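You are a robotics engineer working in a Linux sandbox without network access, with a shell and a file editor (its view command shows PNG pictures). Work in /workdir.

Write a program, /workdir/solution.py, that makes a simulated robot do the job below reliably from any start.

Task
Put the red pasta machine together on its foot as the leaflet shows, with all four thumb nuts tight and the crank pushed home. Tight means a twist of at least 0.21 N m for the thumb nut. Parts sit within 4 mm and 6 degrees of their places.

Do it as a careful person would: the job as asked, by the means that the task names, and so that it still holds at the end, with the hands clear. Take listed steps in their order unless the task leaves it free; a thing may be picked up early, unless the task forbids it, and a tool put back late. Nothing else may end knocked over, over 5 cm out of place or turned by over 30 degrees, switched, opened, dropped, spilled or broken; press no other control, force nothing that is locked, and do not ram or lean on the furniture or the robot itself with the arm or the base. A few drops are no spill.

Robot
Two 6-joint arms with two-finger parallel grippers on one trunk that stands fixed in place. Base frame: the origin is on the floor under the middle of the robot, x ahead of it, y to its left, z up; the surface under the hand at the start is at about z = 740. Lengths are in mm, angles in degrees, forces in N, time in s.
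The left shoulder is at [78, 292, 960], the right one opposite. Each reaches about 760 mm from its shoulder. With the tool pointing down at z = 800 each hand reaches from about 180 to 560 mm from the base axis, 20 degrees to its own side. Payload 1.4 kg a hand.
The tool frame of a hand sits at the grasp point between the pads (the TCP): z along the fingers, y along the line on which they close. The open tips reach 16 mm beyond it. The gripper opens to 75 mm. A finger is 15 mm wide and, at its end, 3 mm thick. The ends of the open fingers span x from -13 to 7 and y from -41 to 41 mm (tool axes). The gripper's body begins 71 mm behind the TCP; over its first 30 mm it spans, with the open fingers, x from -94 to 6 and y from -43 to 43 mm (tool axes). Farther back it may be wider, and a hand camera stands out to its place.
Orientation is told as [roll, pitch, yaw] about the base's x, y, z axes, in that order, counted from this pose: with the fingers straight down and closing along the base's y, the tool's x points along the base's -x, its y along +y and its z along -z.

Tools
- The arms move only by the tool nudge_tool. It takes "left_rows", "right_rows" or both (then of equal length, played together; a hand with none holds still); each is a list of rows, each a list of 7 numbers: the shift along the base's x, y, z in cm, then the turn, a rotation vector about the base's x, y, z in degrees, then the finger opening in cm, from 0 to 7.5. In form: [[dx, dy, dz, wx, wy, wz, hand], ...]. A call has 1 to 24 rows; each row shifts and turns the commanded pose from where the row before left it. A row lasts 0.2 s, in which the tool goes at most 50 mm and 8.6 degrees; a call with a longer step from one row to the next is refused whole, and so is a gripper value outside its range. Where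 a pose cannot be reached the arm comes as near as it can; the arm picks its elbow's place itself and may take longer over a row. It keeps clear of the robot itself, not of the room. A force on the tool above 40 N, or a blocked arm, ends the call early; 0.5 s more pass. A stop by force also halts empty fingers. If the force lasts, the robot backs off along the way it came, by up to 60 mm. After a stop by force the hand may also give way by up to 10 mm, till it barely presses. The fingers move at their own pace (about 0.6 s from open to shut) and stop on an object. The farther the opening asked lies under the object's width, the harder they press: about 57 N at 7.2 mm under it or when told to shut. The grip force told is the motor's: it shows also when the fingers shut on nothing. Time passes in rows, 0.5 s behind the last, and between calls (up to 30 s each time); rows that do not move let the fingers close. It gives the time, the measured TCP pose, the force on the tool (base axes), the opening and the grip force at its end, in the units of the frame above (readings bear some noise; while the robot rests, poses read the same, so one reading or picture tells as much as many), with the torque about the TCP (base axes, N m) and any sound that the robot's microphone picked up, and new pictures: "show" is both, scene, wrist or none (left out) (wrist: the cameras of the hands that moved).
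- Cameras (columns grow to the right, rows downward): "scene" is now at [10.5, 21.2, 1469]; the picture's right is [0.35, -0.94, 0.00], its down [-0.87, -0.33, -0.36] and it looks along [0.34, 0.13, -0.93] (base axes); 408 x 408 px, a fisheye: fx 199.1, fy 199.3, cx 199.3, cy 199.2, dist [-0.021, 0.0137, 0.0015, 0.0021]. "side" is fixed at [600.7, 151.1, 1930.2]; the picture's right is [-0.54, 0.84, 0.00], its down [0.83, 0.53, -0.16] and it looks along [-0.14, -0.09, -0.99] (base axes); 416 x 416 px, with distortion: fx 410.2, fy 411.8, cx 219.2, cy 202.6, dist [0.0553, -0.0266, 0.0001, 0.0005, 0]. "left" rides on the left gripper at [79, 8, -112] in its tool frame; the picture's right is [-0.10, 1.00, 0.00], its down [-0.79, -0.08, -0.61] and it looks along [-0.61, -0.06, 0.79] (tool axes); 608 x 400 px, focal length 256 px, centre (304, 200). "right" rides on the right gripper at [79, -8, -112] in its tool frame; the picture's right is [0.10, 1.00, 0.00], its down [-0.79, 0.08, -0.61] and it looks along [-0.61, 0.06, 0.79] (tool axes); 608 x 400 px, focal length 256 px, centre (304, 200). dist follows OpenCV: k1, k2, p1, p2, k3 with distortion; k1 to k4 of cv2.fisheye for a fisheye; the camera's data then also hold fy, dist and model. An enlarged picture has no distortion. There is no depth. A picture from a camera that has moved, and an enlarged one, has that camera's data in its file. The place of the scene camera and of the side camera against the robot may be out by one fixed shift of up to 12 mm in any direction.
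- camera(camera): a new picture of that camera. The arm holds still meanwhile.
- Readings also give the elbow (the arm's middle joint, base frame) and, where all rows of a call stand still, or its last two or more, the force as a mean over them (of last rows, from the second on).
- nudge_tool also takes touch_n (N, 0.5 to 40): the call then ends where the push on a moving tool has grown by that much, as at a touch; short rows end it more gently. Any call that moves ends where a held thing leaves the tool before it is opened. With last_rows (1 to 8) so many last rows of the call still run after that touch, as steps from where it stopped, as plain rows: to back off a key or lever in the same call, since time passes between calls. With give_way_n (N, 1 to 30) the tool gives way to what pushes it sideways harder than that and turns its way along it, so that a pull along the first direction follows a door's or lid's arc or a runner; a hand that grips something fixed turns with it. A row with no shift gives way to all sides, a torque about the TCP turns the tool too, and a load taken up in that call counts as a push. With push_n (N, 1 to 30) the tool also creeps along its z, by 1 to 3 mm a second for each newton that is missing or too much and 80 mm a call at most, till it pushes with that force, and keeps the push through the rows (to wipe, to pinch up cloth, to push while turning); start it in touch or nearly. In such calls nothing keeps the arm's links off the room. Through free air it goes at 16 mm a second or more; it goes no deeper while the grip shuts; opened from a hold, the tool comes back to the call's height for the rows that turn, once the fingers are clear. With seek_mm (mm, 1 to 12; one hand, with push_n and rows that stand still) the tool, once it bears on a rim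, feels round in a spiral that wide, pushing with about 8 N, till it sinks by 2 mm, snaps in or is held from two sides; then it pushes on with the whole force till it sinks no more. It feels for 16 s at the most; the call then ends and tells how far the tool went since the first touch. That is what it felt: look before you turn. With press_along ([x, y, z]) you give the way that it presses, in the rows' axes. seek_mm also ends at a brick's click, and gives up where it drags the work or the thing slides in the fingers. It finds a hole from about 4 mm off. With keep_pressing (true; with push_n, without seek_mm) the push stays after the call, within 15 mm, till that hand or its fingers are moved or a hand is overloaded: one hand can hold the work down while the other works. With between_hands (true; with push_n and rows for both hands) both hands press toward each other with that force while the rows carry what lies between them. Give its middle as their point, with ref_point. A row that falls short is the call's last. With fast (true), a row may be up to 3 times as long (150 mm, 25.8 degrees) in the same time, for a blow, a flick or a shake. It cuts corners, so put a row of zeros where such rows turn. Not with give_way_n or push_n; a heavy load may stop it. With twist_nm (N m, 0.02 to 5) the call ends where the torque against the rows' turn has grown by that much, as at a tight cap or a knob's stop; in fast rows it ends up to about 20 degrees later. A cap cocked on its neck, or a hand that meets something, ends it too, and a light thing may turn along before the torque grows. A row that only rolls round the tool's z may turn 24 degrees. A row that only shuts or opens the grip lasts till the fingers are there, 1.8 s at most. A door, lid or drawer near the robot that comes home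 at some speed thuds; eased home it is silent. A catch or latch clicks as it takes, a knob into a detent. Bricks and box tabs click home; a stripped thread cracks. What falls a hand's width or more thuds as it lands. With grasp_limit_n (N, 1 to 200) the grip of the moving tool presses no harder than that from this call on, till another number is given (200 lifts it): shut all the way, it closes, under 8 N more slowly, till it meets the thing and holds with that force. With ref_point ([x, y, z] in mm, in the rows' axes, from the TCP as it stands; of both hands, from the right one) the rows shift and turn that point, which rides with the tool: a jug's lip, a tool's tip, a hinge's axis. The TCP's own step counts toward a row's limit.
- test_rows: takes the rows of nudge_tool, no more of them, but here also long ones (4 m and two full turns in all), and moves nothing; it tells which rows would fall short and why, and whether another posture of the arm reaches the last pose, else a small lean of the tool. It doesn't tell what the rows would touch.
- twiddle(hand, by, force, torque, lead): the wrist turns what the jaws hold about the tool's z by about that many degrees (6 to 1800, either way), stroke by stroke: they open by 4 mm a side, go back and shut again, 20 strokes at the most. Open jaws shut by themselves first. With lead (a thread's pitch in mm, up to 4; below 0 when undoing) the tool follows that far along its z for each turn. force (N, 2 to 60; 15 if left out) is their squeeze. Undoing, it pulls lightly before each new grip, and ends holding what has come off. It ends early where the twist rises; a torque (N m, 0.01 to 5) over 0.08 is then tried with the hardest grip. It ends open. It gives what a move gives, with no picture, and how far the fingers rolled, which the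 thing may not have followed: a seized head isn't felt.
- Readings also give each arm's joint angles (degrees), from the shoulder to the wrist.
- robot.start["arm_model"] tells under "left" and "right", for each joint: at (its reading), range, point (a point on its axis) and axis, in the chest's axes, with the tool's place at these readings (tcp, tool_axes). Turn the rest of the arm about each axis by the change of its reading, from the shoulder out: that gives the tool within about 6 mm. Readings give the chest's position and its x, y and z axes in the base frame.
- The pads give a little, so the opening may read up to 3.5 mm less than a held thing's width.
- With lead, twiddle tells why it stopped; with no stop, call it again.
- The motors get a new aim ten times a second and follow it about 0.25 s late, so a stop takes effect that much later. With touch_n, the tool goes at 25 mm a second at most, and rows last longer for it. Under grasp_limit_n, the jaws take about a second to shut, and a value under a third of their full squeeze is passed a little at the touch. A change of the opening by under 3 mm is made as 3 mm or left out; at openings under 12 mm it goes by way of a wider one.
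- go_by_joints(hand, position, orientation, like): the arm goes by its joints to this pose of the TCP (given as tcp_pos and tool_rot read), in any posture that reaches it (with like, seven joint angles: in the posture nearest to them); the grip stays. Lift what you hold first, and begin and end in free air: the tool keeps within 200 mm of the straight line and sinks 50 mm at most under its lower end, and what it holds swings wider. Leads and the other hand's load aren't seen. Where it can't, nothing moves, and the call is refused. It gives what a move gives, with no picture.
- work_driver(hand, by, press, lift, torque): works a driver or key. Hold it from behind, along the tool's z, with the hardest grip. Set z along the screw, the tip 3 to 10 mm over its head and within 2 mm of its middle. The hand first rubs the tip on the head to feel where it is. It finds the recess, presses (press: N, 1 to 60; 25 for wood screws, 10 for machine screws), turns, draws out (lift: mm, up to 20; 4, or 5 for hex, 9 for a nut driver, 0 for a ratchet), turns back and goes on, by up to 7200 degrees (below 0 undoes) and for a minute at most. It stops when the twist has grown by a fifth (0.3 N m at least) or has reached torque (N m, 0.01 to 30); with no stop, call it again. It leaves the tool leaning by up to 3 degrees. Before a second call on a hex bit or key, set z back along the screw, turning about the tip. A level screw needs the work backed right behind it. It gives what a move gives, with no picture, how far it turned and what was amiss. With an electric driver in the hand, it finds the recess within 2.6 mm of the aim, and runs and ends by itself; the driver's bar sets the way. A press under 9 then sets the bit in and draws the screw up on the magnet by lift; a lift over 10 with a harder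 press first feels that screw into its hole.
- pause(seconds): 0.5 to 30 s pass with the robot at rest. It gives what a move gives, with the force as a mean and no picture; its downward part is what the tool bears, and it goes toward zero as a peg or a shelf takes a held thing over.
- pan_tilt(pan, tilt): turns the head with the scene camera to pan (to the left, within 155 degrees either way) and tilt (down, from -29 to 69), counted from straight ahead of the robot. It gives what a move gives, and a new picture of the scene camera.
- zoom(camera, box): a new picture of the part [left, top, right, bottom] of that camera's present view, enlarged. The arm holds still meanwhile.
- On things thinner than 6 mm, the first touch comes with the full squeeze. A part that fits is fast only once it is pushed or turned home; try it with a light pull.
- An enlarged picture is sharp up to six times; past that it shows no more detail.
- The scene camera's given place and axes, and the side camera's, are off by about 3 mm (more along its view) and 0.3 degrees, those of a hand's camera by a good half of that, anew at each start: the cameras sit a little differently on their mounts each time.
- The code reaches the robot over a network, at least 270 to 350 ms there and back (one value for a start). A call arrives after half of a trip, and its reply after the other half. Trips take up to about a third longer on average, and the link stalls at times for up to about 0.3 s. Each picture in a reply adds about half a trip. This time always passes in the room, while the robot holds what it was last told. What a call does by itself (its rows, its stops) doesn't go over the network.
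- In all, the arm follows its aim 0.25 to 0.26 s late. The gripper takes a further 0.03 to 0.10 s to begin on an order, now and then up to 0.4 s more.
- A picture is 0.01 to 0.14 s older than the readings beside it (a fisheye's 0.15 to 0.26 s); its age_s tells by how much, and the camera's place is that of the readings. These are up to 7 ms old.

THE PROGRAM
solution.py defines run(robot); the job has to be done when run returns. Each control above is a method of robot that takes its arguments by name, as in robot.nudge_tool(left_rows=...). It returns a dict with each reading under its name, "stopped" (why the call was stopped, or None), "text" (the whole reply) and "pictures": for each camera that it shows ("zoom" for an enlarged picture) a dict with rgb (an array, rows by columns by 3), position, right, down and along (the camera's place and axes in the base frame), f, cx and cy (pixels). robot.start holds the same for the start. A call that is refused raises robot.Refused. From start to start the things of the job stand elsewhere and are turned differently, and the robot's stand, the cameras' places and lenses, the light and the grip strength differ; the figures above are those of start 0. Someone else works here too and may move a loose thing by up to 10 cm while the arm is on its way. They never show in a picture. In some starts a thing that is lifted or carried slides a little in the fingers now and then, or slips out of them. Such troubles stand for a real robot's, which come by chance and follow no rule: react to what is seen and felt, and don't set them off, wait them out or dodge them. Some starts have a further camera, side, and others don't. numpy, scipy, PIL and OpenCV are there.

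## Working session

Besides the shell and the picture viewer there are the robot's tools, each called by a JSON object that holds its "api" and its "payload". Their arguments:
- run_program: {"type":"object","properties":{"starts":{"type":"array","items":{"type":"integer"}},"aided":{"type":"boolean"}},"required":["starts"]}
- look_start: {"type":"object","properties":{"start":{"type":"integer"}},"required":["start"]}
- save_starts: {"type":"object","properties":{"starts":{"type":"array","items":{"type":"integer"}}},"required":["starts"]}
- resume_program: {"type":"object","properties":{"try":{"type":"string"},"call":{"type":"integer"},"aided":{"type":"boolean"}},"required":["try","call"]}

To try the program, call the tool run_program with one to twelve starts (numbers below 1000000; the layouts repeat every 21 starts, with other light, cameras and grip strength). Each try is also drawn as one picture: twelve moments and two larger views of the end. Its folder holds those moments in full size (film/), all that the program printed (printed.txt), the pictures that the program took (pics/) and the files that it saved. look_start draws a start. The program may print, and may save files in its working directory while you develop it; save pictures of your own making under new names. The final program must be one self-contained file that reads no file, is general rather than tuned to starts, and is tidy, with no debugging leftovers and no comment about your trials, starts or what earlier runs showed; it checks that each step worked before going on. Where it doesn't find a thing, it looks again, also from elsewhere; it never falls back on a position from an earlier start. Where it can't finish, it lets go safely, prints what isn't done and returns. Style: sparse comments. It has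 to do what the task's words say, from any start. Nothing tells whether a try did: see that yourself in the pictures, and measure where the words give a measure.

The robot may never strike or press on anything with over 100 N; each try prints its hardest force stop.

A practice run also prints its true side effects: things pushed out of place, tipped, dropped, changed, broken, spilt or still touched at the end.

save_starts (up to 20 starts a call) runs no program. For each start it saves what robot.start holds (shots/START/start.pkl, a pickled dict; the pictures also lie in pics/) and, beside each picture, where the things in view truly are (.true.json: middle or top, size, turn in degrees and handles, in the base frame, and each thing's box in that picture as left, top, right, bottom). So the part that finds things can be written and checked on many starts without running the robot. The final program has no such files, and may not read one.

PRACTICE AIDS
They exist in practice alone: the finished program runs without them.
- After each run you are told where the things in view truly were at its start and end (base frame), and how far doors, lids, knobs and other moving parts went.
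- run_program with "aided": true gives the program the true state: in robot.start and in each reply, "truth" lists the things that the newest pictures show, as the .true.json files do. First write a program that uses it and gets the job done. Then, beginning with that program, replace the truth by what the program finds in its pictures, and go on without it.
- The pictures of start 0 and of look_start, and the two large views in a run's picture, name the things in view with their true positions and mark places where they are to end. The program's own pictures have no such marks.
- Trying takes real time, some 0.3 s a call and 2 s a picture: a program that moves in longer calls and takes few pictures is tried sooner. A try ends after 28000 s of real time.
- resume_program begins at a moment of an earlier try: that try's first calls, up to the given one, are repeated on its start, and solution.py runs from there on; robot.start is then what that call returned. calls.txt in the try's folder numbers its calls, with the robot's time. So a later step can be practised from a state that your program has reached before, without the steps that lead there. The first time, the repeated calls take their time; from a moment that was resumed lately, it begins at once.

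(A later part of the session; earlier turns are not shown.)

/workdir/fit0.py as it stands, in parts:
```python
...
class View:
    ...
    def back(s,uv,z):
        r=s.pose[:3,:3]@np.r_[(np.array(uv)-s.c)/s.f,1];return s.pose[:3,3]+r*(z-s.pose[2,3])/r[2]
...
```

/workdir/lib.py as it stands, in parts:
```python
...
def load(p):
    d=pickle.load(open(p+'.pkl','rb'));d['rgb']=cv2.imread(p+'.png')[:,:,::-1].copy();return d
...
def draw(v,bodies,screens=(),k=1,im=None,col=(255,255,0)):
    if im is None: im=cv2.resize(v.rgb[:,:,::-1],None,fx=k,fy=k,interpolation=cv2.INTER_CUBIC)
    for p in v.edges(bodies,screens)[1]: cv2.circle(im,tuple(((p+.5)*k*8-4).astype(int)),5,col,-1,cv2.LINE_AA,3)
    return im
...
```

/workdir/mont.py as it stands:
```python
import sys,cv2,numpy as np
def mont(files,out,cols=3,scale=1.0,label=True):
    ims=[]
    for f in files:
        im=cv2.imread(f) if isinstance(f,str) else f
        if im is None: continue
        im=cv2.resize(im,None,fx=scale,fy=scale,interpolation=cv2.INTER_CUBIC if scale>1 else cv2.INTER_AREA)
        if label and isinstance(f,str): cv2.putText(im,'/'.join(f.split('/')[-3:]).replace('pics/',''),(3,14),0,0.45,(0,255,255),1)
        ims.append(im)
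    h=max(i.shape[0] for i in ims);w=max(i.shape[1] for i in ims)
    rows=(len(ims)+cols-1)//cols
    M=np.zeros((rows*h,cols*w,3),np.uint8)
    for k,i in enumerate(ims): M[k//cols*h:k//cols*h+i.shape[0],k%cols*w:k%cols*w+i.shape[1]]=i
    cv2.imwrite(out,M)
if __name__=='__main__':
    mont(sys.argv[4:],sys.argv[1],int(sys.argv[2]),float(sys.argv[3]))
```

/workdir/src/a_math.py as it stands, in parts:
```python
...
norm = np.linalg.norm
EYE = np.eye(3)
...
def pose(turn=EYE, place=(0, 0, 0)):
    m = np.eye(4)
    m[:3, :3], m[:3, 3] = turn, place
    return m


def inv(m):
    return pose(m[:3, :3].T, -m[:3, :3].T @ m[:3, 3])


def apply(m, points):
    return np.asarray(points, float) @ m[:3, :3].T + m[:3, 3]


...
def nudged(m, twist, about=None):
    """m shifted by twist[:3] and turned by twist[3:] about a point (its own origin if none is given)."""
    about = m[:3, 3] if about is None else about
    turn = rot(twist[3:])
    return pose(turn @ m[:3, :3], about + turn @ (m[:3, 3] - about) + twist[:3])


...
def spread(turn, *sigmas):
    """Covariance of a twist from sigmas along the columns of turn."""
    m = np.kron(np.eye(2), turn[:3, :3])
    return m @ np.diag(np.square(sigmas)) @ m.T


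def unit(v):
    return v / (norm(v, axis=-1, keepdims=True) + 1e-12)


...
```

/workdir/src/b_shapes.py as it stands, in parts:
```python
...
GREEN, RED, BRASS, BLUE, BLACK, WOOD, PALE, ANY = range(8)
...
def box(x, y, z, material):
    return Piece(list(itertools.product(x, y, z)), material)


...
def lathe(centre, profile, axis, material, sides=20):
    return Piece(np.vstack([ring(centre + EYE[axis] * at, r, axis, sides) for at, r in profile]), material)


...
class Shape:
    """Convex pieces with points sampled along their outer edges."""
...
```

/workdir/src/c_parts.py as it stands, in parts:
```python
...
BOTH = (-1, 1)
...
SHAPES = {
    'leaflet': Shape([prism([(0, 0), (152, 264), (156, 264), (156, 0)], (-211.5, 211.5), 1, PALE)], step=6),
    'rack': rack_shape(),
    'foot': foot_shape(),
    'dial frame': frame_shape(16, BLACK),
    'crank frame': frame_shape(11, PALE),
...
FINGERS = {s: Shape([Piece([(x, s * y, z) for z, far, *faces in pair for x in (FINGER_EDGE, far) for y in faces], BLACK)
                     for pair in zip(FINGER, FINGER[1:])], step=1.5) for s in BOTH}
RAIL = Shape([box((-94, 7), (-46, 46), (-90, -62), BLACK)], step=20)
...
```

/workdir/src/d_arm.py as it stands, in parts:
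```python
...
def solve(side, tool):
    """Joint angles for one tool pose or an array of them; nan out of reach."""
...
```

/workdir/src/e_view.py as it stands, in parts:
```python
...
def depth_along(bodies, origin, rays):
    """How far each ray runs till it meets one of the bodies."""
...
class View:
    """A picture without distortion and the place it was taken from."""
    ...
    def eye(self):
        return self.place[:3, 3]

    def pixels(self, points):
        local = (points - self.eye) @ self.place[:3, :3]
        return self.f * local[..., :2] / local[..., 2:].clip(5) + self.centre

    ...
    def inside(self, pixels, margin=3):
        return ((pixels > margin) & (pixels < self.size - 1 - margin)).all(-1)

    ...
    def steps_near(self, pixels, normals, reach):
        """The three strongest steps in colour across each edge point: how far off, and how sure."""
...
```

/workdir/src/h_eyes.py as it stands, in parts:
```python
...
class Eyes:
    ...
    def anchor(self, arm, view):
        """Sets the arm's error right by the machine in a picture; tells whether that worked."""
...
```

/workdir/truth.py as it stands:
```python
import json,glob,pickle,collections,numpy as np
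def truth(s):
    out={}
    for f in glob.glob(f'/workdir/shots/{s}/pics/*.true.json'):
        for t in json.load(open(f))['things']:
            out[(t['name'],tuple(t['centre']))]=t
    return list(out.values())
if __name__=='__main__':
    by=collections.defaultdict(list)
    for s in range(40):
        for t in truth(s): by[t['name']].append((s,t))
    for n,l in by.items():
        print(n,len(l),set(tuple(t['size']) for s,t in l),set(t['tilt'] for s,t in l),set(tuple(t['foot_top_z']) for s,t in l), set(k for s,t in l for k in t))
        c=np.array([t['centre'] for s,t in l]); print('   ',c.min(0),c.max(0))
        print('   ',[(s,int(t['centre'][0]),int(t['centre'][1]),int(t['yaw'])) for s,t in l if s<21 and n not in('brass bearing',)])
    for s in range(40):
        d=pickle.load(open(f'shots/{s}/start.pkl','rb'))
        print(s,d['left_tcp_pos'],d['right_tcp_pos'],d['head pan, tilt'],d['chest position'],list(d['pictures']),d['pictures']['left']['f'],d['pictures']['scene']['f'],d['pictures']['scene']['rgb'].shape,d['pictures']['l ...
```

{"api": "run_program", "payload": {"starts": [1,4,13,20]}}

```text
start 1: the program ran to its end; ended at 95 s after 47 calls; force stops 0; side effects: pm side dial is still touched; picture: runs/012_start1/film.png
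truly, at the start (base frame, mm): dial side frame middle [535.0, 146.0, 771.0], turned 53.0 degrees; crank side frame middle [673.0, -126.0, 771.0], turned 91.0 degrees; dough chute middle [353.0, 65.0, 758.0], turned -5.0 degrees; scraper middle [420.0, -238.0, 755.0], turned -97.0 degrees; steel roller middle [300.0, -356.0, 758.0], turned 89.0 degrees; yoke middle [529.0, 265.0, 760.0], turned 98.0 degrees; scraper middle [490.0, -287.0, 753.0], turned -62.0 degrees; steel roller middle [373.0, -232.0, 760.0], turned -97.0 degrees; yoke middle [552.0, 345.0, 760.0], turned -66.0 degrees; brass bearing middle [375.0, 414.0, 755.0], turned -71.0 degrees; brass bearing middle [530.0, 468.0, 755.0], turned -51.0 degrees; brass bearing middle [315.0, 162.0, 755.0], turned -176.0 degrees; brass bearing middle [470.0, 420.0, 755.0], turned -119.0 degrees; hopper middle [373.0, 273.0, 758.0], turned -87.0 degrees; crank middle [431.0, -453.0, 750.0], turned -95.0 degrees; thumb nut middle [542.0, -163.0, 748.0], turned 79.0 degrees
truly, at the end (base frame, mm): dial side frame middle [502.0, 97.0, 924.0], turned -90.0 degrees; crank side frame middle [673.0, -126.0, 771.0], turned 91.0 degrees; dough chute middle [353.0, 65.0, 758.0], turned -5.0 degrees; scraper middle [420.0, -238.0, 755.0], turned -97.0 degrees; steel roller middle [300.0, -356.0, 758.0], turned 89.0 degrees; yoke middle [529.0, 265.0, 760.0], turned 98.0 degrees; scraper middle [490.0, -287.0, 753.0], turned -62.0 degrees; steel roller middle [373.0, -232.0, 760.0], turned -97.0 degrees; yoke middle [552.0, 345.0, 760.0], turned -66.0 degrees; brass bearing middle [375.0, 414.0, 755.0], turned -71.0 degrees; brass bearing middle [530.0, 468.0, 755.0], turned -51.0 degrees; brass bearing middle [315.0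, 162.0, 755.0], turned -176.0 degrees; brass bearing middle [470.0, 420.0, 755.0], turned -119.0 degrees; hopper middle [373.0, 273.0, 758.0], turned -87.0 degrees; crank middle [431.0, -453.0, 750.0], turned -95.0 degrees; thumb nut middle [542.0, -163.0, 748.0], turned 79.0 degrees
1634, in insert
    arm.follow(arm.line(self.holding(arm, shifted(gate, 5.5 * target.way)), 6), free=not attempt)
               ~~~~~~~~^^^^^^^^^^^^^^^^^^^^^^^^^^^^^^^^^^^^^^^^^^^^^^^^^^^^^^^
  File "solution.py", line 576, in line
    raise Trouble('out of reach')
<run_path>.Trouble: out of reach

left 19 calls 47 sim 94 real 117

start 4: the program ran to its end; ended at 78 s after 40 calls; force stops 0; side effects: none; picture: runs/012_start4/film.png
truly, at the start (base frame, mm): dial side frame middle [459.0, 165.0, 771.0], turned -177.0 degrees; crank side frame middle [563.0, -275.0, 771.0], turned -98.0 degrees; dough chute middle [349.0, 84.0, 758.0], turned 70.0 degrees; scraper middle [588.0, -173.0, 747.0], turned -29.0 degrees; steel roller middle [281.0, -128.0, 752.0], turned 92.0 degrees; yoke middle [465.0, 520.0, 760.0], turned 101.0 degrees; scraper middle [566.0, -415.0, 747.0], turned 6.0 degrees; steel roller middle [388.0, -250.0, 760.0], turned -90.0 degrees; yoke middle [561.0, 145.0, 760.0], turned 73.0 degrees; brass bearing middle [608.0, 325.0, 755.0], turned -67.0 degrees; brass bearing middle [479.0, 434.0, 755.0], turned -173.0 degrees; brass bearing middle [498.0, 265.0, 755.0], turned -33.0 degrees; brass bearing middle [531.0, 404.0, 755.0], turned 25.0 degrees; hopper middle [367.0, 366.0, 758.0], turned -83.0 degrees; crank middle [366.0, -426.0, 750.0], turned -77.0 degrees; thumb nut middle [571.0, -352.0, 748.0], turned 6.0 degrees
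truly, at the end (base frame, mm): dial side frame middle [515.0, 93.0, 819.0], turned -89.0 degrees; crank side frame middle [563.0, -275.0, 771.0], turned -98.0 degrees; dough chute middle [349.0, 84.0, 758.0], turned 70.0 degrees; scraper middle [588.0, -173.0, 747.0], turned -29.0 degrees; steel roller middle [281.0, -128.0, 752.0], turned 92.0 degrees; yoke middle [465.0, 520.0, 760.0], turned 101.0 degrees; scraper middle [566.0, -415.0, 747.0], turned 6.0 degrees; steel roller middle [388.0, -250.0, 760.0], turned -90.0 degrees; yoke middle [561.0, 145.0, 760.0], turned 73.0 degrees; brass bearing middle [608.0, 325.0, 755.0], turned -67.0 degrees; brass bearing middle [479.0, 434.0, 755.0], turned -173.0 degrees; brass bearing middle [498.0, 265.0, 755.0], turned -33.0 degrees; brass bearing middle [531.0, 404.0, 755.0], turned 25.0 degrees; hopper middle [367.0, 366.0, 758.0], turned -83.0 degrees; crank middle [366.0, -426.0, 750.0], turned -77.0 degrees; thumb nut middle [571.0, -352.0, 748.0], turned 6.0 degrees
~~~~~~~~~~~~~~~~~~~~~~~~~~~~~~~~~~~~^^^^^
  File "solution.py", line 1716, in work
    if self.mount(*self.to_do[0]):
       ~~~~~~~~~~^^^^^^^^^^^^^^^^
  File "solution.py", line 1710, in mount
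    raise Trouble(f'the {kind} does not sit right')
<run_path>.Trouble: the dial frame does not sit right

left 19 calls 40 sim 77 real 100

start 13: the program ran to its end; ended at 74 s after 42 calls; force stops 0; side effects: none; picture: runs/012_start13/film.png
truly, at the start (base frame, mm): dial side frame middle [517.0, 290.0, 771.0], turned -60.0 degrees; crank side frame middle [695.0, -206.0, 771.0], turned 178.0 degrees; dough chute middle [386.0, 119.0, 758.0], turned -83.0 degrees; scraper middle [641.0, -64.0, 747.0], turned -125.0 degrees; steel roller middle [311.0, -162.0, 760.0], turned -93.0 degrees; yoke middle [458.0, 604.0, 760.0], turned -53.0 degrees; scraper middle [497.0, -203.0, 753.0], turned -8.0 degrees; steel roller middle [364.0, -165.0, 760.0], turned -93.0 degrees; yoke middle [641.0, 576.0, 760.0], turned -79.0 degrees; brass bearing middle [399.0, 472.0, 755.0], turned -94.0 degrees; brass bearing middle [443.0, 379.0, 755.0], turned -48.0 degrees; brass bearing middle [300.0, 137.0, 755.0], turned -36.0 degrees; brass bearing middle [417.0, 343.0, 755.0], turned 93.0 degrees; hopper middle [323.0, 354.0, 758.0], turned 85.0 degrees; crank middle [431.0, -355.0, 750.0], turned -83.0 degrees; thumb nut middle [675.0, -336.0, 748.0], turned -56.0 degrees
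truly, at the end (base frame, mm): dial side frame middle [514.0, 194.0, 819.0], turned -90.0 degrees; crank side frame middle [695.0, -206.0, 771.0], turned 178.0 degrees; dough chute middle [386.0, 119.0, 758.0], turned -83.0 degrees; scraper middle [641.0, -64.0, 747.0], turned -125.0 degrees; steel roller middle [311.0, -162.0, 760.0], turned -93.0 degrees; yoke middle [458.0, 604.0, 760.0], turned -53.0 degrees; scraper middle [497.0, -203.0, 753.0], turned -8.0 degrees; steel roller middle [364.0, -165.0, 760.0], turned -93.0 degrees; yoke middle [641.0, 576.0, 760.0], turned -79.0 degrees; brass bearing middle [399.0, 472.0, 755.0], turned -94.0 degrees; brass bearing middle [443.0, 379.0, 755.0], turned -48.0 degrees; brass bearing middle [300.0, 137.0, 755.0], turned -36.0 degrees; brass bearing middle [417.0, 343.0, 755.0], turned 93.0 degrees; hopper middle [323.0, 354.0, 758.0], turned 85.0 degrees; crank middle [431.0, -355.0, 750.0], turned -83.0 degrees; thumb nut middle [675.0, -336.0, 748.0], turned -56.0 degrees
~~~~~~~~~~~~~~~~~~~~~~~~~~~~~~~~~~~~^^^^^
  File "solution.py", line 1716, in work
    if self.mount(*self.to_do[0]):
       ~~~~~~~~~~^^^^^^^^^^^^^^^^
  File "solution.py", line 1710, in mount
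    raise Trouble(f'the {kind} does not sit right')
<run_path>.Trouble: the dial frame does not sit right

left 19 calls 42 sim 74 real 96

start 20: the program ran to its end; ended at 73 s after 38 calls; force stops 0; side effects: pm side dial is still touched; picture: runs/012_start20/film.png
truly, at the start (base frame, mm): dial side frame middle [562.0, 214.0, 771.0], turned -82.0 degrees; crank side frame middle [625.0, 14.0, 771.0], turned 7.0 degrees; dough chute middle [363.0, 23.0, 758.0], turned -101.0 degrees; scraper middle [435.0, -200.0, 755.0], turned -90.0 degrees; steel roller middle [335.0, -200.0, 760.0], turned -90.0 degrees; yoke middle [511.0, 520.0, 760.0], turned -19.0 degrees; scraper middle [645.0, -82.0, 747.0], turned -168.0 degrees; steel roller middle [388.0, -200.0, 760.0], turned -90.0 degrees; yoke middle [323.0, 241.0, 760.0], turned -171.0 degrees; brass bearing middle [476.0, 401.0, 755.0], turned -71.0 degrees; brass bearing middle [602.0, 370.0, 755.0], turned 43.0 degrees; brass bearing middle [585.0, 442.0, 755.0], turned 105.0 degrees; brass bearing middle [350.0, 371.0, 755.0], turned -89.0 degrees; hopper middle [520.0, 308.0, 758.0], turned -178.0 degrees; crank middle [440.0, -401.0, 750.0], turned -91.0 degrees; thumb nut middle [531.0, -439.0, 748.0], turned -143.0 degrees
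truly, at the end (base frame, mm): dial side frame middle [515.0, 142.0, 872.0], turned -90.0 degrees; crank side frame middle [625.0, 14.0, 771.0], turned 7.0 degrees; dough chute middle [363.0, 23.0, 758.0], turned -101.0 degrees; scraper middle [435.0, -200.0, 755.0], turned -90.0 degrees; steel roller middle [335.0, -200.0, 760.0], turned -90.0 degrees; yoke middle [511.0, 520.0, 760.0], turned -19.0 degrees; scraper middle [645.0, -82.0, 747.0], turned -168.0 degrees; steel roller middle [388.0, -200.0, 760.0], turned -90.0 degrees; yoke middle [323.0, 241.0, 760.0], turned -171.0 degrees; brass bearing middle [476.0, 401.0, 755.0], turned -71.0 degrees; brass bearing middle [602.0, 370.0, 755.0], turned 43.0 degrees; brass bearing middle [585.0, 442.0, 755.0], turned 105.0 degrees; brass bearing middle [350.0, 371.0, 755.0], turned -89.0 degrees; hopper middle [520.0, 308.0, 758.0], turned -178.0 degrees; crank middle [440.0, -401.0, 750.0], turned -91.0 degrees; thumb nut middle [662.0, -267.0, 748.0], turned -57.0 degrees
ning is None else [opening] * len(aims))
    ~~~~~~~~~^^^^^^^^^^^^^^^^^^^^^^^^^^^^^^^^^^^^^^^^^^^^^^^^^^^^^^^^^^
  File "solution.py", line 498, in send
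    raise Trouble(self.stopped)
<run_path>.Trouble: stopped in row 14 (left hand): the arm was blocked; the commanded pose is now the measured one

left 19 calls 38 sim 72 real 98
```

```bash
cd /workdir; cut -c1-200 runs/012_start4/log.txt | head -70; grep -A12 'gate: at' runs/012_start20/log.txt | cut -c1-200 | head -8;  grep -A3 'gate: at' runs/012_start13/log.txt | cut -c1-200
```

```text
   1     4   TEXT None ["left joints allow a turn about the tool's z of: [120.0, -120.0]"]
   2     9   TEXT None ["right joints allow a turn about the tool's z of: [120.0, -120.0]"]
  11    11 CHECKPOINT 19
  11    11 == dial frame left from [456.26 162.49 770.85] to [511.08  84.79 788.  ] cost 4.7 final 1 rough 0 gap 9 lean 18 18 pinch [-30.   0.  47.] [0. 1. 0.]
  12    24   TEXT None ["left joints allow a turn about the tool's z of: [120.0, -120.0]"]
  12    24   travel left 13 rows; miss [-0.13 -0.23  0.06  0.21  0.01  0.32] [-0.75  1.11  1.2 ] bias [-0.04  0.01 -0.31 -0.13 -0.19  0.08]
  13    24      fingers [-0.59 -1.17  0.88  0.56  0.01  0.39] q 0.73 n 1169
  14    24      anchor [-0.5  -5.15 -1.3   0.22  0.11 -3.33] q 0.79 n 2053
  15    30   TEXT None ["left joints allow a turn about the tool's z of: [40.0, -200.0]"]
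  15    30   travel left 14 rows; miss [-0.05  0.68 -0.45  0.1  -0.2   0.37] [ 1.04 -1.05 -2.49] bias [-0.03 -0.16 -0.2  -0.15 -0.14 -0.01]
  16    30      anchor [ 2.51 -0.66  3.5   0.08 -0.12  0.14] q 0.81 n 2580
  17    36   TEXT None ["left joints allow a turn about the tool's z of: [170.0, -70.0]"]
  17    36   travel left 20 rows; miss [ 0.13 -0.1   0.04 -0.39 -0.   -0.24] [ 0.56 -1.26  1.07] bias [-0.06 -0.13 -0.21 -0.06 -0.14  0.05]
  18    36      anchor [ 0.16  2.2  -0.94  0.09  0.07  0.4 ] q 0.78 n 2214
  19    41   TEXT None ["left joints allow a turn about the tool's z of: [40.0, -200.0]"]
  19    41   travel left 17 rows; miss [ 0.07  0.14 -0.3   0.21 -0.08  0.23] [ 0.27 -0.87  0.32] bias [-0.08 -0.17 -0.13 -0.11 -0.12 -0.01]
  20    41      spot [(array([-3.38, -2.91, -1.7 , -0.36,  0.72, -0.39]), 'agree 0.93 q 0.85 shown 0.77')]
  21    44   TEXT None ["left joints allow a turn about the tool's z of: [40.0, -200.0]"]
  22    44      spot [(array([-0.17,  0.15,  0.38, -0.02, -0.08,  0.16]), 'agree 0.92 q 0.84 shown 0.72')]
  22    44    at 14 miss in tool [ 0.34  2.38  0.62 -0.2  -0.08 -0.18]
  23    46   TEXT None ["left joints allow a turn about the tool's z of: [40.0, -200.0]"]
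  23    46    at 0 miss in tool [ 0.73  0.33  1.09  0.18  0.18 -0.02]
  24    48   TEXT None ["left joints allow a turn about the tool's z of: [40.0, -200.0]"]
  24    48    width 22.0 of 22.0
  25    50   TEXT None ["left joints allow a turn about the tool's z of: [40.0, -200.0]"]
  26    50      load [-0.48  0.17 -0.17  0.2  -0.11 -0.13] q 0.86 n 1415
  27    56   TEXT None ["left joints allow a turn about the tool's z of: [130.0, -100.0]"]
  28    59   TEXT None ["left joints allow a turn about the tool's z of: [140.0, -90.0]"]
  28    59   travel left 31 rows; miss [ 0.03  0.25  1.08 -0.13 -0.25 -0.02] [-3.33  0.65 -7.15] bias [-0.07 -0.62 -0.24 -0.17 -0.06 -0.04]
  29    59      anchor [ 0.65  0.11  0.22  0.37  0.07 -0.53] q 0.79 n 2403
  29    59      load [ 0.13 -0.07 -0.28  0.02 -0.15 -0.03] q 0.87 n 723
  30    61   TEXT None ["left joints allow a turn about the tool's z of: [140.0, -90.0]"]
  31    61      anchor [-0.69  1.6   2.37  0.35  0.54  0.48] q 0.81 n 2190
  31    61      load [ 0.18 -0.15  0.2  -0.01 -0.01 -0.04] q 0.85 n 1228
  31    61     aim [-2.24  0.31  1.57 -0.28  0.11 -0.56] miss 2.1 down 0.25
  32    64   TEXT None ["left joints allow a turn about the tool's z of: [140.0, -90.0]"]
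  32    64      pulse [ 0.    0.    0.   -0.44  0.24  0.48] got [-0.05  0.15 -0.2   0.05  0.01  0.54]
  32    64     aim [-1.63  0.34  1.3  -0.43  0.11  0.01] miss 1.6 down 0.20
  33    65   TEXT None ["left joints allow a turn about the tool's z of: [140.0, -90.0]"]
  33    65      pulse [ 0.   -0.5   0.   -0.35  0.12  0.  ] got [-0.02 -0.1   0.05 -0.06  0.26 -0.03]
  33    65     aim [-0.93  1.37  2.02 -0.24 -0.1   0.07] miss 1.7 down 0.27
  34    67   TEXT None ["left joints allow a turn about the tool's z of: [140.0, -90.0]"]
  34    67      pulse [ 0.    0.    0.   -0.33 -0.18  0.  ] got [-0.02  0.07 -0.09 -0.11 -0.03  0.06]
  34    67     aim [-0.14  1.03  1.98 -0.34 -0.19  0.14] miss 1.1 down 0.25
  35    67      anchor [-0.29  1.07  0.9   0.12  0.39  0.32] q 0.82 n 2124
  35    67      load [-0.08 -0.09  1.22  0.16  0.32  0.14] q 0.86 n 1220
  35    67     aim [-0.39  0.63  2.04 -0.28 -0.28 -0.06] miss 0.9 down 0.26
  36    69   TEXT None ["left joints allow a turn about the tool's z of: [140.0, -90.0]"]
  36    69      pulse [0.   0.96 0.   0.   0.   0.  ] got [ 0.05  0.83 -0.15 -0.   -0.   -0.05]
  36    69    gate: at [-0.85  0.48 -4.21  0.05  0.33 -0.15]
  37    73   TEXT None ["left joints allow a turn about the tool's z of: [140.0, -90.0]"]
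  37    73    seat: at [-0.73  0.49 -3.38  0.12  0.17  0.21] [-2.1  1.2 -1.5]
  38    74   TEXT None ["left joints allow a turn about the tool's z of: [140.0, -90.0]"]
  39    77   TEXT None ["left joints allow a turn about the tool's z of: [140.0, -90.0]"]
  40    77      anchor [-2.55  0.26 -0.83  0.22  0.33  0.14] q 0.80 n 3633
  40    77      seat [ 1.77 -0.52 -2.96 -0.33 -0.89  0.65] q 0.85 n 928
  40    77 Traceback (most recent call last):
  File "solution.py", line 1785, in run
    (globals()[SETUP['call_fn']] if SETUP.get('call_fn') else Job.work)(job)
    ~~~~~~~~~~~~~~~~~~~~~~~~~~~~~~~~~~~~~~~~~~~~~~~~~~~~~~~~~~~~~~~~~~~^^^^^
  File "solution.py", line 1716, in work
    if self.mount(*self.to_do[0]):
       ~~~~~~~~~~^^^^^^^^^^^^^^^^
  File "solution.py", line 1710, in mount
    raise Trouble(f'the {kind} does not sit right')
<run_path>.Trouble: the dial frame does not sit right

  40    77 CHECKPOINT 19
  36    65    gate: at [-0.93  0.13 -3.87 -0.07 -0.05 -0.13]
  37    69   TEXT None ["left joints allow a turn about the tool's z of: [140.0, -100.0]"]
  37    69    seat: at [ 4.72  0.35 92.11 -1.57 -5.21  0.01] [-8.2  2.5 29.8]
  38    72   TEXT stopped in row 14 (left hand): the arm was blocked; the commanded pose is now the measured one ["left joints allow a turn about the tool's z of: [140.0, -100.0]", 'stops so far: 1', 
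  38    72 Traceback (most recent call last):
  File "solution.py", line 1785, in run
    (globals()[SETUP['call_fn']] if SETUP.get('call_fn') else Job.work)(job)
    ~~~~~~~~~~~~~~~~~~~~~~~~~~~~~~~~~~~~~~~~~~~~~~~~~~~~~~~~~~~~~~~~~~~^^^^^
  38    66    gate: at [-0.65 -0.13 -4.67 -0.28  0.37 -0.04]
  39    70   TEXT None ["left joints allow a turn about the tool's z of: [130.0, -100.0]"]
  39    70    seat: at [-0.8   0.47 -2.67  0.04  0.24  0.11] [ 0.8 -0.4 -0.4]
  40    71   TEXT None ["left joints allow a turn about the tool's z of: [130.0, -100.0]"]
```

```bash
cd /workdir; python mont.py v/a.png 4 0.66 runs/012_start4/n/*.jpg
```

```text
(no output)
```

View /workdir/v/a.png

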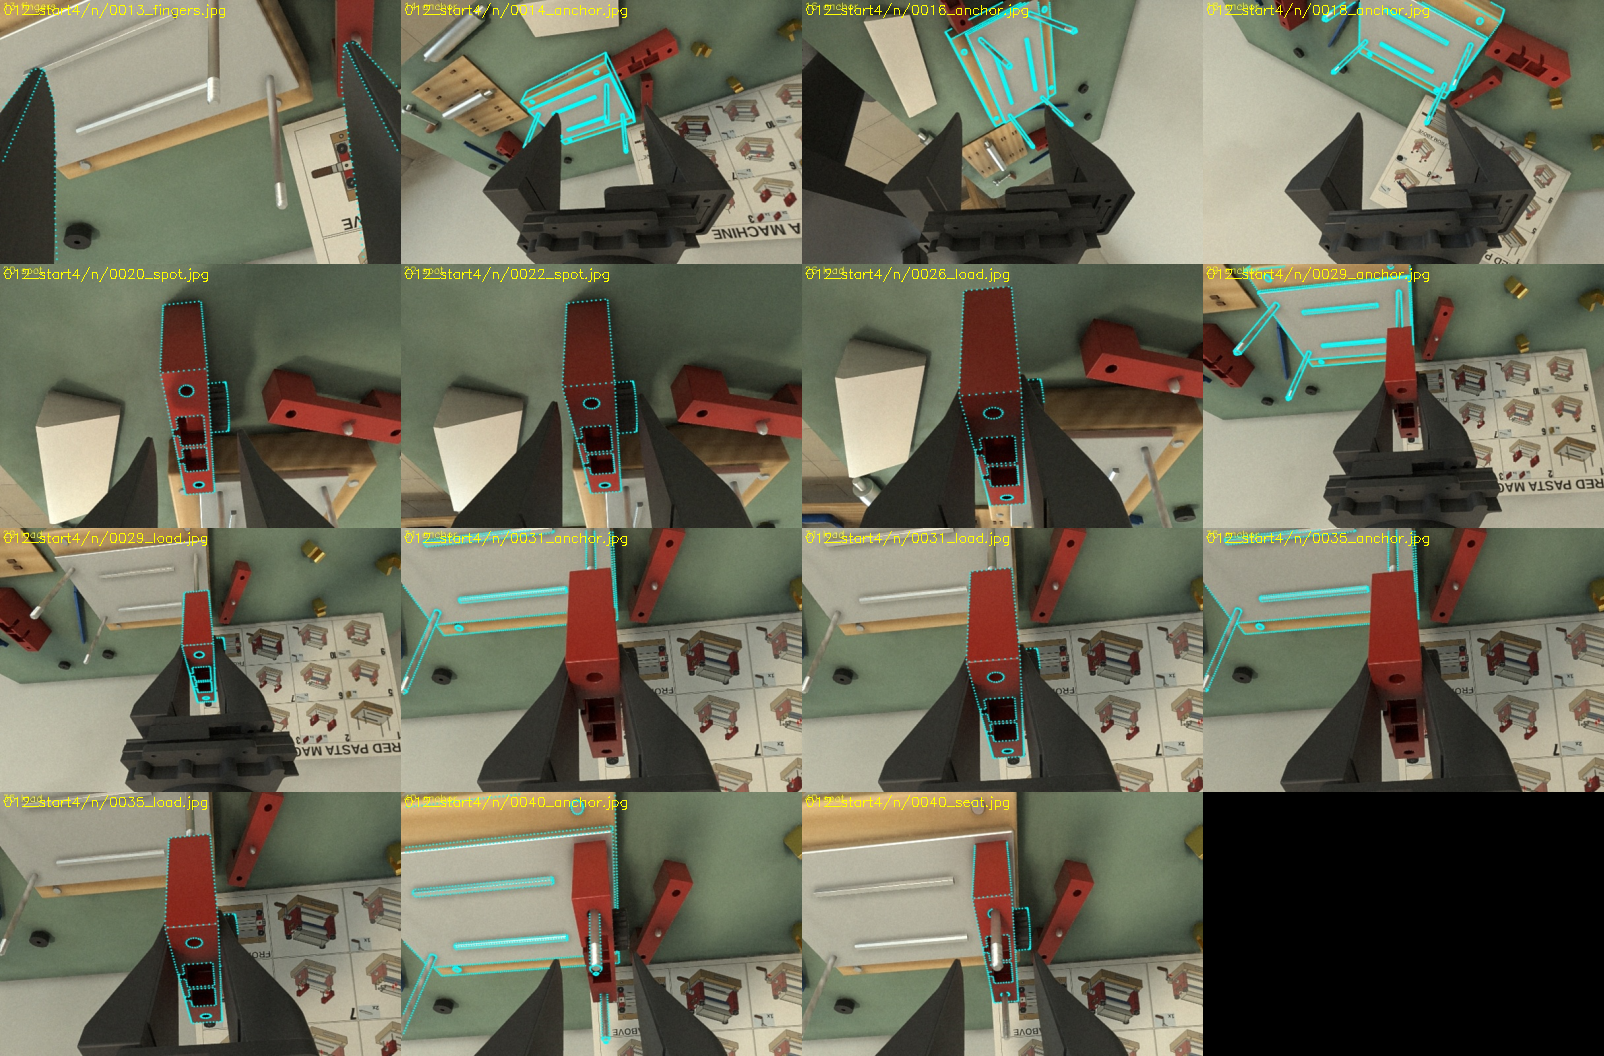

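```bash
cd /workdir; ls runs/012_start4/pics | tail -3; python mont.py v/a.png 2 1.35 runs/012_start4/n/0040_anchor.jpg runs/012_start4/n/0040_seat.jpg runs/012_start13/n/0042_anchor.jpg runs/012_start13/n/0042_seat.jpg; grep -h 'anchor\|seat \[' runs/012_start13/log.txt | cut -c1-100
```

```text
044_zoom.png
050_zoom.json
050_zoom.png
  14    24      anchor [-1.68  5.36 -4.71  2.48 -0.84 -1.66] q 0.81 n 2140
  16    29      anchor [ 0.39 -0.42  4.76  0.25  0.01  0.34] q 0.82 n 2586
  18    35      anchor [ 0.8   0.7   0.04 -0.21  0.21  0.37] q 0.80 n 2272
  28    52      anchor [ 1.19  0.16  2.03  0.28 -0.37  0.07] q 0.81 n 1934
  30    54      anchor [-0.42 -0.03  2.13  0.53  0.48  0.16] q 0.82 n 2156
  34    60      anchor [-0.11  0.83  0.56  0.19  0.2   0.11] q 0.82 n 2163
  37    64      anchor [0.24 0.57 0.19 0.08 0.13 0.09] q 0.82 n 2220
  42    74      anchor [-0.99  0.78  0.69  0.05  0.48  0.14] q 0.81 n 3416
  42    74      seat [ 1.52  0.27 -4.02 -0.43 -1.    0.07] q 0.87 n 1081
```

View /workdir/v/a.png

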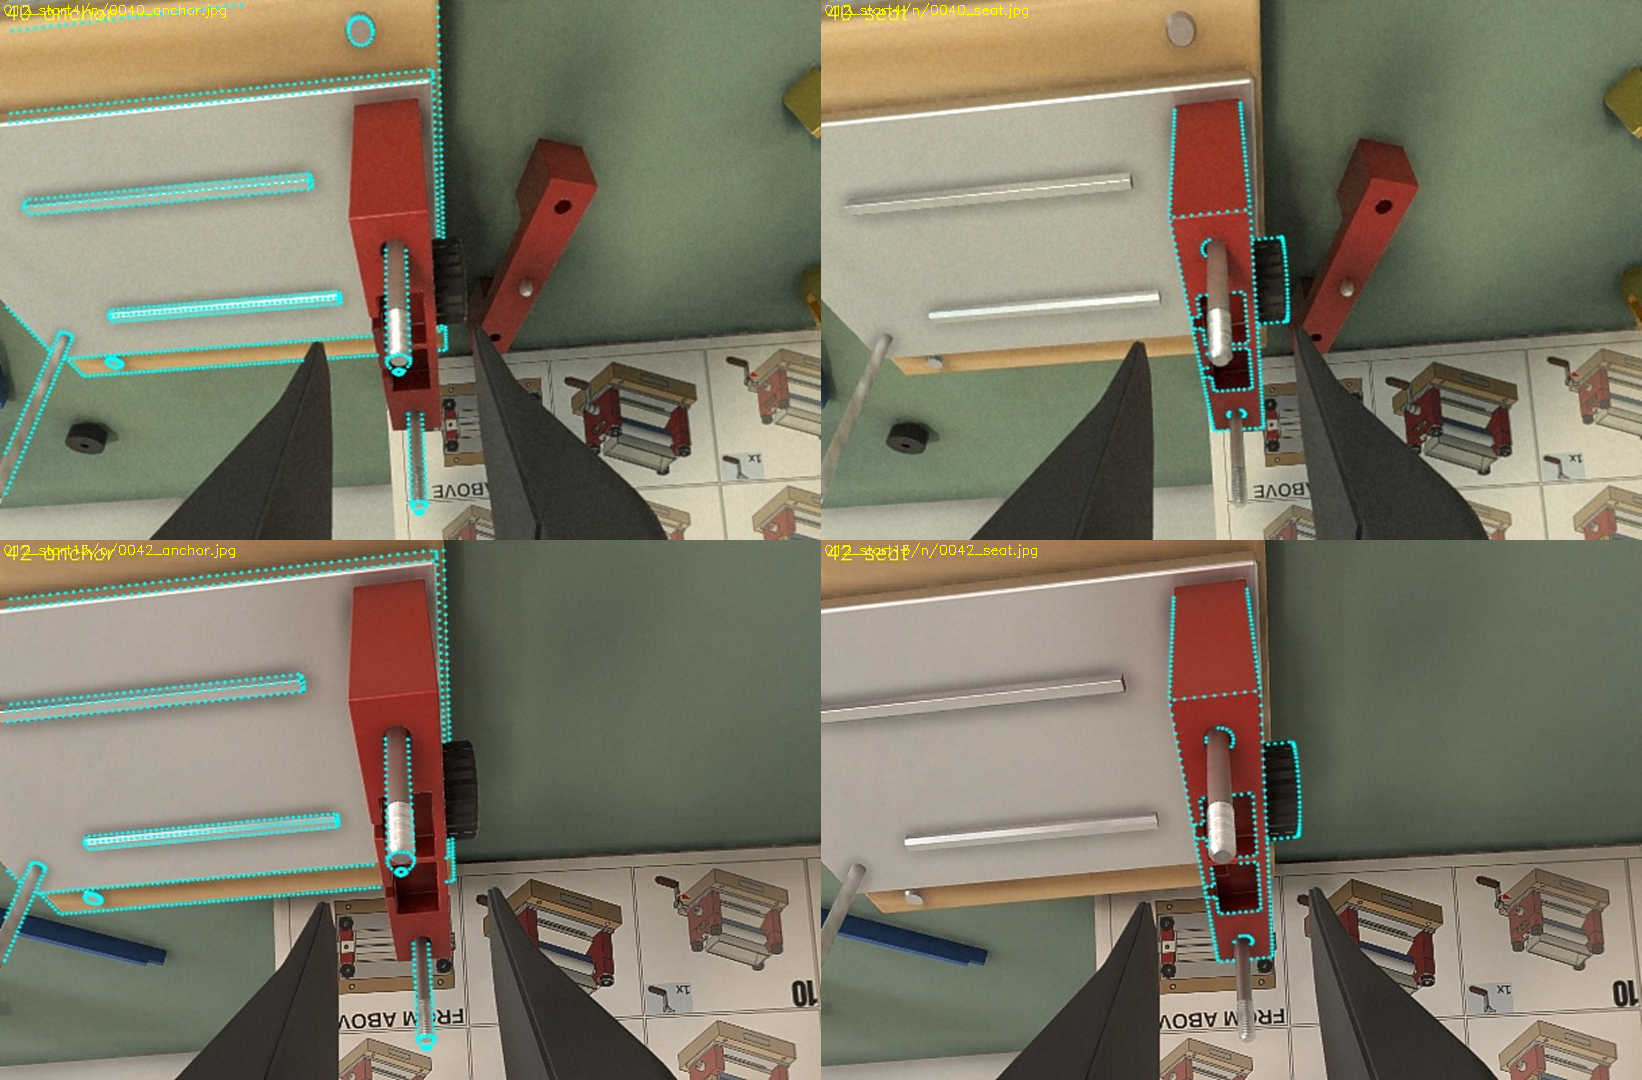

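```bash
cd /workdir; export OMP_NUM_THREADS=1; cat >> lib.py <<'E'
def named():
    d = {('shape', k): v for k, v in SHAPES.items()}; d.update({('finger', k): v for k, v in FINGERS.items()}); d['rail', 0] = RAIL
    d.update({('class', k): v for k, v in globals().items() if isinstance(v, type)}); return d
def restore(path, robot=None):
    d = named(); d['robot', 0] = robot; d['none', 0] = None; d['dict', 0] = {}
    class U(pickle.Unpickler):
        def persistent_load(s, k): return d[k]
    return U(open(path, 'rb')).load()
def zoomfile(run,n):
    calls=[l.split() for l in open(f'{run}/calls.txt')];zs=[int(c[0]) for c in calls if c[-1]=='zoom'];fs=sorted(glob.glob(f'{run}/pics/*_zoom.png'),key=lambda f:int(os.path.basename(f).split('_')[0]))
    return fs[zs.index(n)-(len(zs)-len(fs))]
def noted(path):
    d=restore(path);run=os.path.dirname(os.path.dirname(path));n=int(os.path.basename(path)[:4])
    d['view']=View(dict(rgb=cv2.imread(zoomfile(run,n))[:,:,::-1].copy(),f=d['f'],cx=d['centre'][0]+.5,cy=d['centre'][1]+.5),d['place']);return d
def log(*a): print(*a)
E
cat > bundle.py <<'E'
from lib import *
def visible(v,shape,place,others):
    to = apply(inv(place), v.eye) - shape.at
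    a, b = np.sum(to * shape.n1, 1) > 0, np.sum(to * shape.n2, 1) > 0
    i = np.flatnonzero(np.where(shape.crease, a | b, a != b));P=apply(place,shape.at[i]);px=v.pixels(P);al=v.pixels(P+(shape.tangent*shape.length[:,None])[i]@place[:3,:3].T)-px
    k=np.flatnonzero(v.inside(px)&(norm(al,axis=1)>.1));to=P[k]-v.eye;k=k[depth_along([(shape,place),*others],v.eye,unit(to))>norm(to,axis=1)-.6]
    return i[k],P[k],px[k],unit(al[k])[:,::-1]*(1,-1),norm(al[k],axis=1)
def bundle(make,p,items,sig=1.0,its=(7,5,4,4,3,3),fixed=()):
    """make(p)->{name:Shape}; items: dicts view, bodies [(name,place,cov or None)], screens, cov (of whole group)"""
    names=[k for k in p if k not in fixed];p0=dict(p)
    for reach in its:
        S=make(p);D={n:[] for n in S}
        for k in names:
            for d in (.013,-.013,.004,-.004):
                S2=make({**p,k:p[k]+d})
                if all(S2[n].at.shape==S[n].at.shape for n in S): break
            for n in S:
                from scipy.spatial import cKDTree
                dist,j=cKDTree(np.c_[S2[n].at,np.abs(S2[n].tangent)]).query(np.c_[S[n].at,np.abs(S[n].tangent)]);g=(S2[n].at[j]-S[n].at)/d;g[dist>.06]=0;D[n].append(g)
        D={n:np.array(D[n]) for n in D};N=len(names);data=[]
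        for it in items:
            v=it['view'];B=[(S[n],pl) for n,pl,_ in it['bodies']];c=apply(B[0][1],B[0][0].middle);M=6*(1+len(B));rows=[]
            for b,(n,pl,cov) in enumerate(it['bodies']):
                i,P,px,nr,ln=visible(v,S[n],pl,[x for k,x in enumerate(B) if k!=b]+it['screens'])
                if len(i)<3: continue
                off,sure=v.steps_near(px,nr,reach);loc=apply(inv(v.place),P);sl=(np.c_[nr,-np.sum(nr*loc[:,:2],1)/loc[:,2]]*v.f/loc[:,2:])@v.place[:3,:3].T
                J=np.zeros((len(i),N+M));J[:,:N]=np.einsum('kij,ij->ik',D[n][:,i],sl@pl[:3,:3]);J[:,N:N+6]=np.c_[sl,np.radians(np.cross(P-c,sl))]
                J[:,N+6+6*b:N+12+6*b]=np.c_[sl,np.radians(np.cross(P-pl[:3,3],sl))];rows.append((J,off,sure,np.minimum(ln/8,1)))
            pr=np.zeros((M,M));pr[:6,:6]=np.eye(6)/100
            for b,(n,pl,cov) in enumerate(it['bodies']): pr[6+6*b:12+6*b,6+6*b:12+6*b]=np.eye(6)*1e8 if cov is None else np.linalg.inv(cov)
            data.append([*[np.concatenate(x) for x in zip(*rows)],pr,np.zeros(N+M),c,it.setdefault('so',np.zeros(M))])
        for sigma in np.geomspace(reach/2,max(.7,reach/6),5):
            H=np.eye(N)/sig**2;g=-np.array([p[k]-p0[k] for k in names])/sig**2;back=[];Q=[]
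            for J,off,sure,share,pr,x,c,so in data:
                w=sure*np.exp(-.5*((off-(J@x)[:,None])/sigma)**2);w/=w.sum(1,keepdims=True)+.1;Q.append(np.average(w.sum(1),weights=share))
                A=J.T@(J*(w.sum(1)*share)[:,None])/sigma**2;r=J.T@(np.sum(w*off,1)*share)/sigma**2;A[N:,N:]+=pr;r[N:]-=pr@so;Ai=np.linalg.inv(A[N:,N:])
                H+=A[:N,:N]-A[:N,N:]@Ai@A[N:,:N];g+=r[:N]-A[:N,N:]@Ai@r[N:];back.append((Ai,r[N:],A[N:,:N]))
            dp=np.linalg.solve(H,g)
            for d,(Ai,r,B) in zip(data,back): d[5][:]=np.r_[dp,Ai@(r-B@dp)]
        for it,d in zip(items,data):
            x=d[5][N:];it['so'][6:]+=x[6:];it['bodies']=[(n,nudged(nudged(pl,x[6+6*b:12+6*b]),x[:6],d[6]),cov) for b,(n,pl,cov) in enumerate(it['bodies'])]
        for k,d in zip(names,dp): p[k]+=d
        print(reach,'q %.3f'%np.mean(Q),' '.join('%s=%.2f'%(k,p[k]) for k in names),flush=True)
    print('sig',' '.join('%s=%.2f'%x for x in zip(names,np.sqrt(np.diag(np.linalg.inv(H))))))
    return make(p)
KIND={id(v):k for k,v in SHAPES.items()}
E
cat > b1.py <<'E'
from bundle import *
def make(p):
    g=type('P',(),p)
    pieces = [box((-g.px, g.px), (-g.py, g.py), (-g.pt, 0), PALE), box((-g.wx, g.wx), (-g.wy, g.wy), (-48, -g.pt), WOOD)]
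    for a in BOTH:
        pieces.append(box((a * g.r0, a * g.r1), (-g.ry, g.ry), (0, g.rh), PALE))
        for b in BOTH:
            pieces.append(lathe((a * g.sx, b * g.sy, 0), [(0, g.sr), (g.st-g.sc, g.sr), (g.st, g.sr2)], 2, PALE))
            pieces.append(lathe((a * g.bx, b * g.by, 0), [(-g.pt, g.br), (-g.pt+g.bh, g.br)], 2, PALE))
    return {'foot':Shape(pieces),'dial frame':SHAPES['dial frame']}
p=dict(px=59.8,py=101.7,pt=6.5,wx=83,wy=104,r0=27.9,r1=31.6,ry=55,rh=4,sx=43,sy=87,sr=2.9,st=102,sc=1.2,sr2=1.9,bx=73,by=80,br=3.8,bh=.8)
items=[]
for f in sorted(glob.glob('runs/012*/n/*anchor.pk')):
    d=noted(f);B=[('foot',d['motion']@d['bodies'][0][1],None)];scr=d['screens']
    if os.path.exists(f.replace('anchor','seat')):
        foot=B[0][1];B.append(('dial frame',foot@pose(EYE,(0,87,0)),spread(EYE,.4,.4,.01,.01,.01,.4)));scr=[s for s in scr if s[0] is not SHAPES['dial frame']]
    items.append(dict(view=d['view'],bodies=B,screens=scr,f=f))
print(len(items));S=bundle(make,p,items,2,(9,7,5,4,3,3),fixed=('sx','sr2'))
mont([draw(it['view'],[(S[n],pl) for n,pl,_ in it['bodies']],it['screens'],1.35) for it in items if len(it['bodies'])>1]+[draw(it['view'],[(S[n],pl) for n,pl,_ in it['bodies']],it['screens'],1.35) for it in items[1:5:3]],'v/a.png',2)
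E
time python b1.py
```

```text
25
9 q 0.883 px=59.49 py=102.35 pt=8.28 wx=83.98 wy=104.92 r0=28.02 r1=31.29 ry=55.41 rh=2.60 sy=87.78 sr=2.29 st=103.26 sc=0.09 bx=73.58 by=80.67 br=3.85 bh=1.50
7 q 0.863 px=59.57 py=102.45 pt=8.51 wx=84.29 wy=105.35 r0=27.61 r1=31.10 ry=55.70 rh=1.85 sy=87.99 sr=2.40 st=103.21 sc=-0.01 bx=73.86 by=80.89 br=3.80 bh=1.86
5 q 0.829 px=59.61 py=102.51 pt=9.03 wx=84.64 wy=105.59 r0=27.41 r1=31.06 ry=55.85 rh=1.25 sy=88.07 sr=2.67 st=103.13 sc=0.07 bx=73.92 by=81.01 br=3.68 bh=2.32
4 q 0.805 px=59.59 py=102.55 pt=9.97 wx=85.37 wy=105.69 r0=27.38 r1=31.11 ry=55.76 rh=1.13 sy=87.91 sr=2.77 st=103.22 sc=-0.02 bx=73.86 by=80.91 br=3.69 bh=3.30
3 q 0.806 px=59.55 py=102.65 pt=10.37 wx=85.60 wy=105.83 r0=27.38 r1=31.10 ry=55.63 rh=1.13 sy=87.84 sr=2.85 st=103.41 sc=-0.21 bx=73.73 by=80.85 br=3.71 bh=3.72
3 q 0.808 px=59.51 py=102.66 pt=10.56 wx=85.73 wy=105.87 r0=27.37 r1=31.12 ry=55.52 rh=1.09 sy=87.85 sr=2.86 st=103.42 sc=-0.22 bx=73.77 by=80.86 br=3.73 bh=3.85
sig px=0.04 py=0.06 pt=0.06 wx=0.06 wy=0.07 r0=0.02 r1=0.03 ry=0.08 rh=0.04 sy=0.06 sr=0.01 st=1.42 sc=1.42 bx=0.08 by=0.09 br=0.05 bh=0.13
real	0m23.953s
user	0m23.159s
sys	0m0.768s
```

View /workdir/v/a.png

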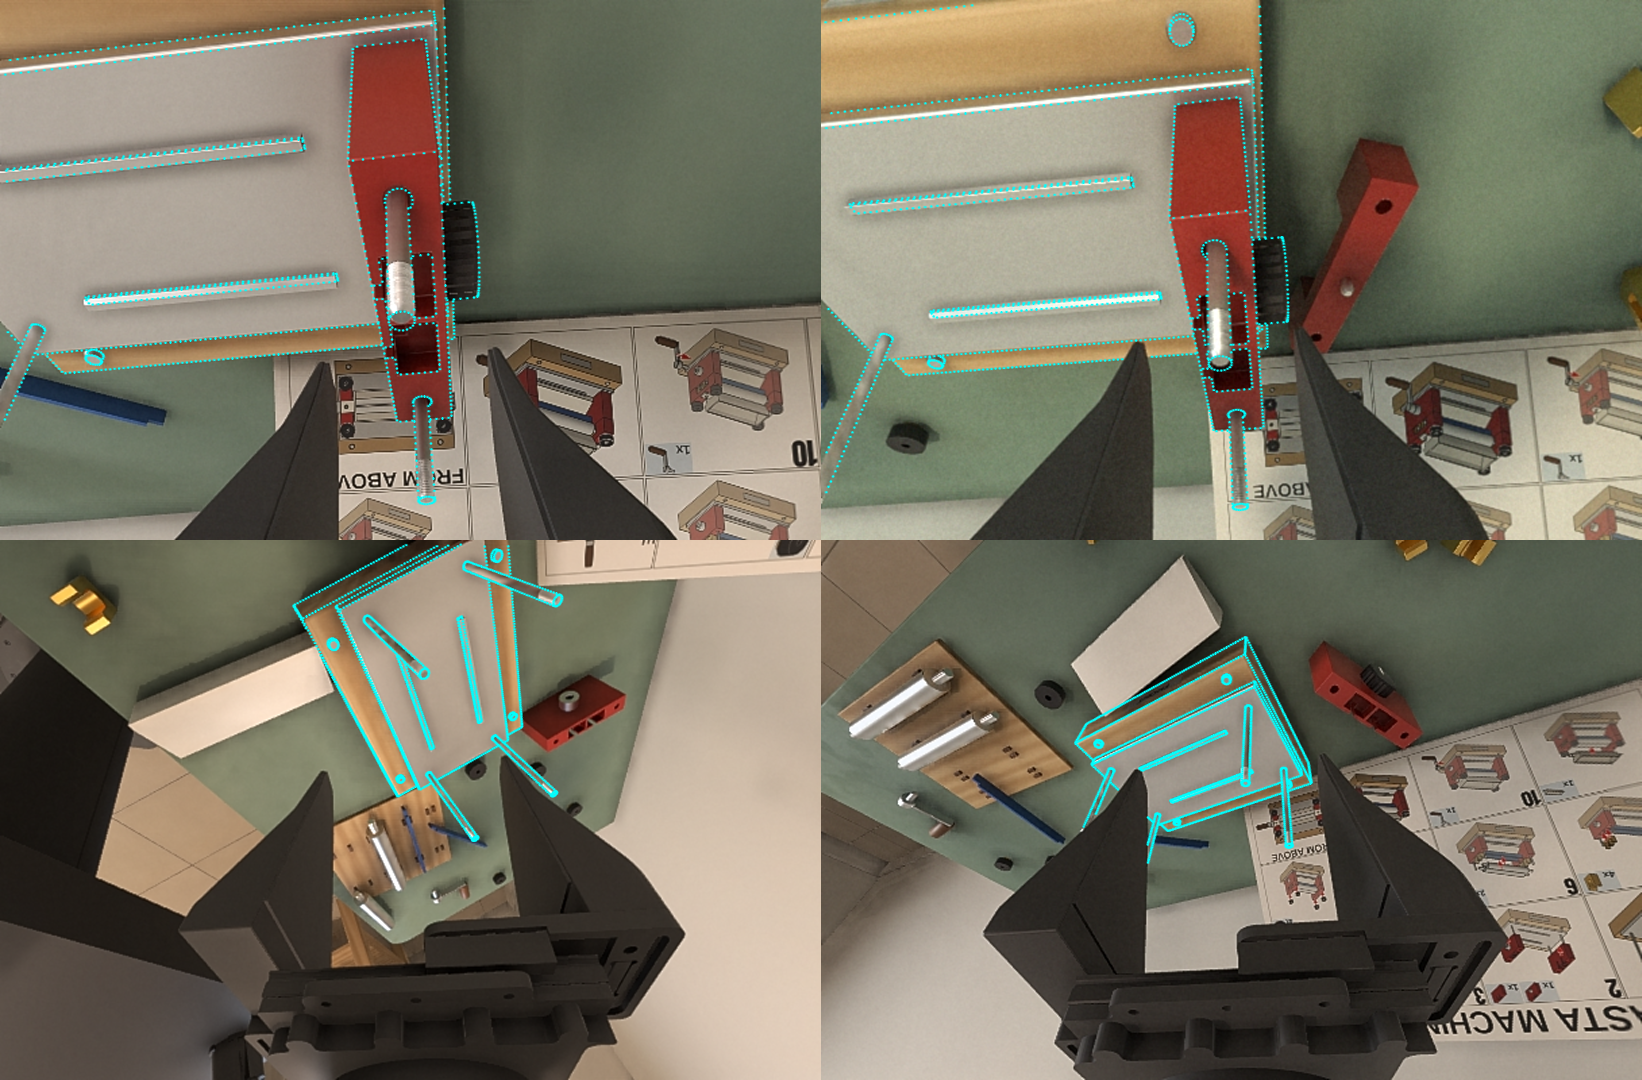

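```bash
cd /workdir; export OMP_NUM_THREADS=1; cat > t.py <<'E'
from lib import *
a=noted('runs/012_start4/n/0040_anchor.pk')['view'].rgb[:,:,::-1]
b=noted('runs/012_start13/n/0042_anchor.pk')['view'].rgb[:,:,::-1]
c=noted('runs/012_start4/n/0013_fingers.pk')['view'].rgb[:,:,::-1]
d=noted('runs/012_start13/n/0013_fingers.pk')['view'].rgb[:,:,::-1]
up=lambda im,k:cv2.resize(im,None,fx=k,fy=k,interpolation=cv2.INTER_CUBIC)
mont([up(a[0:170,120:370],3.2),up(b[170:340,0:250],3.2),up(c,1.33),up(d,1.33)],'v/a.png',2)
E
python t.py
```

```text
(no output)
```

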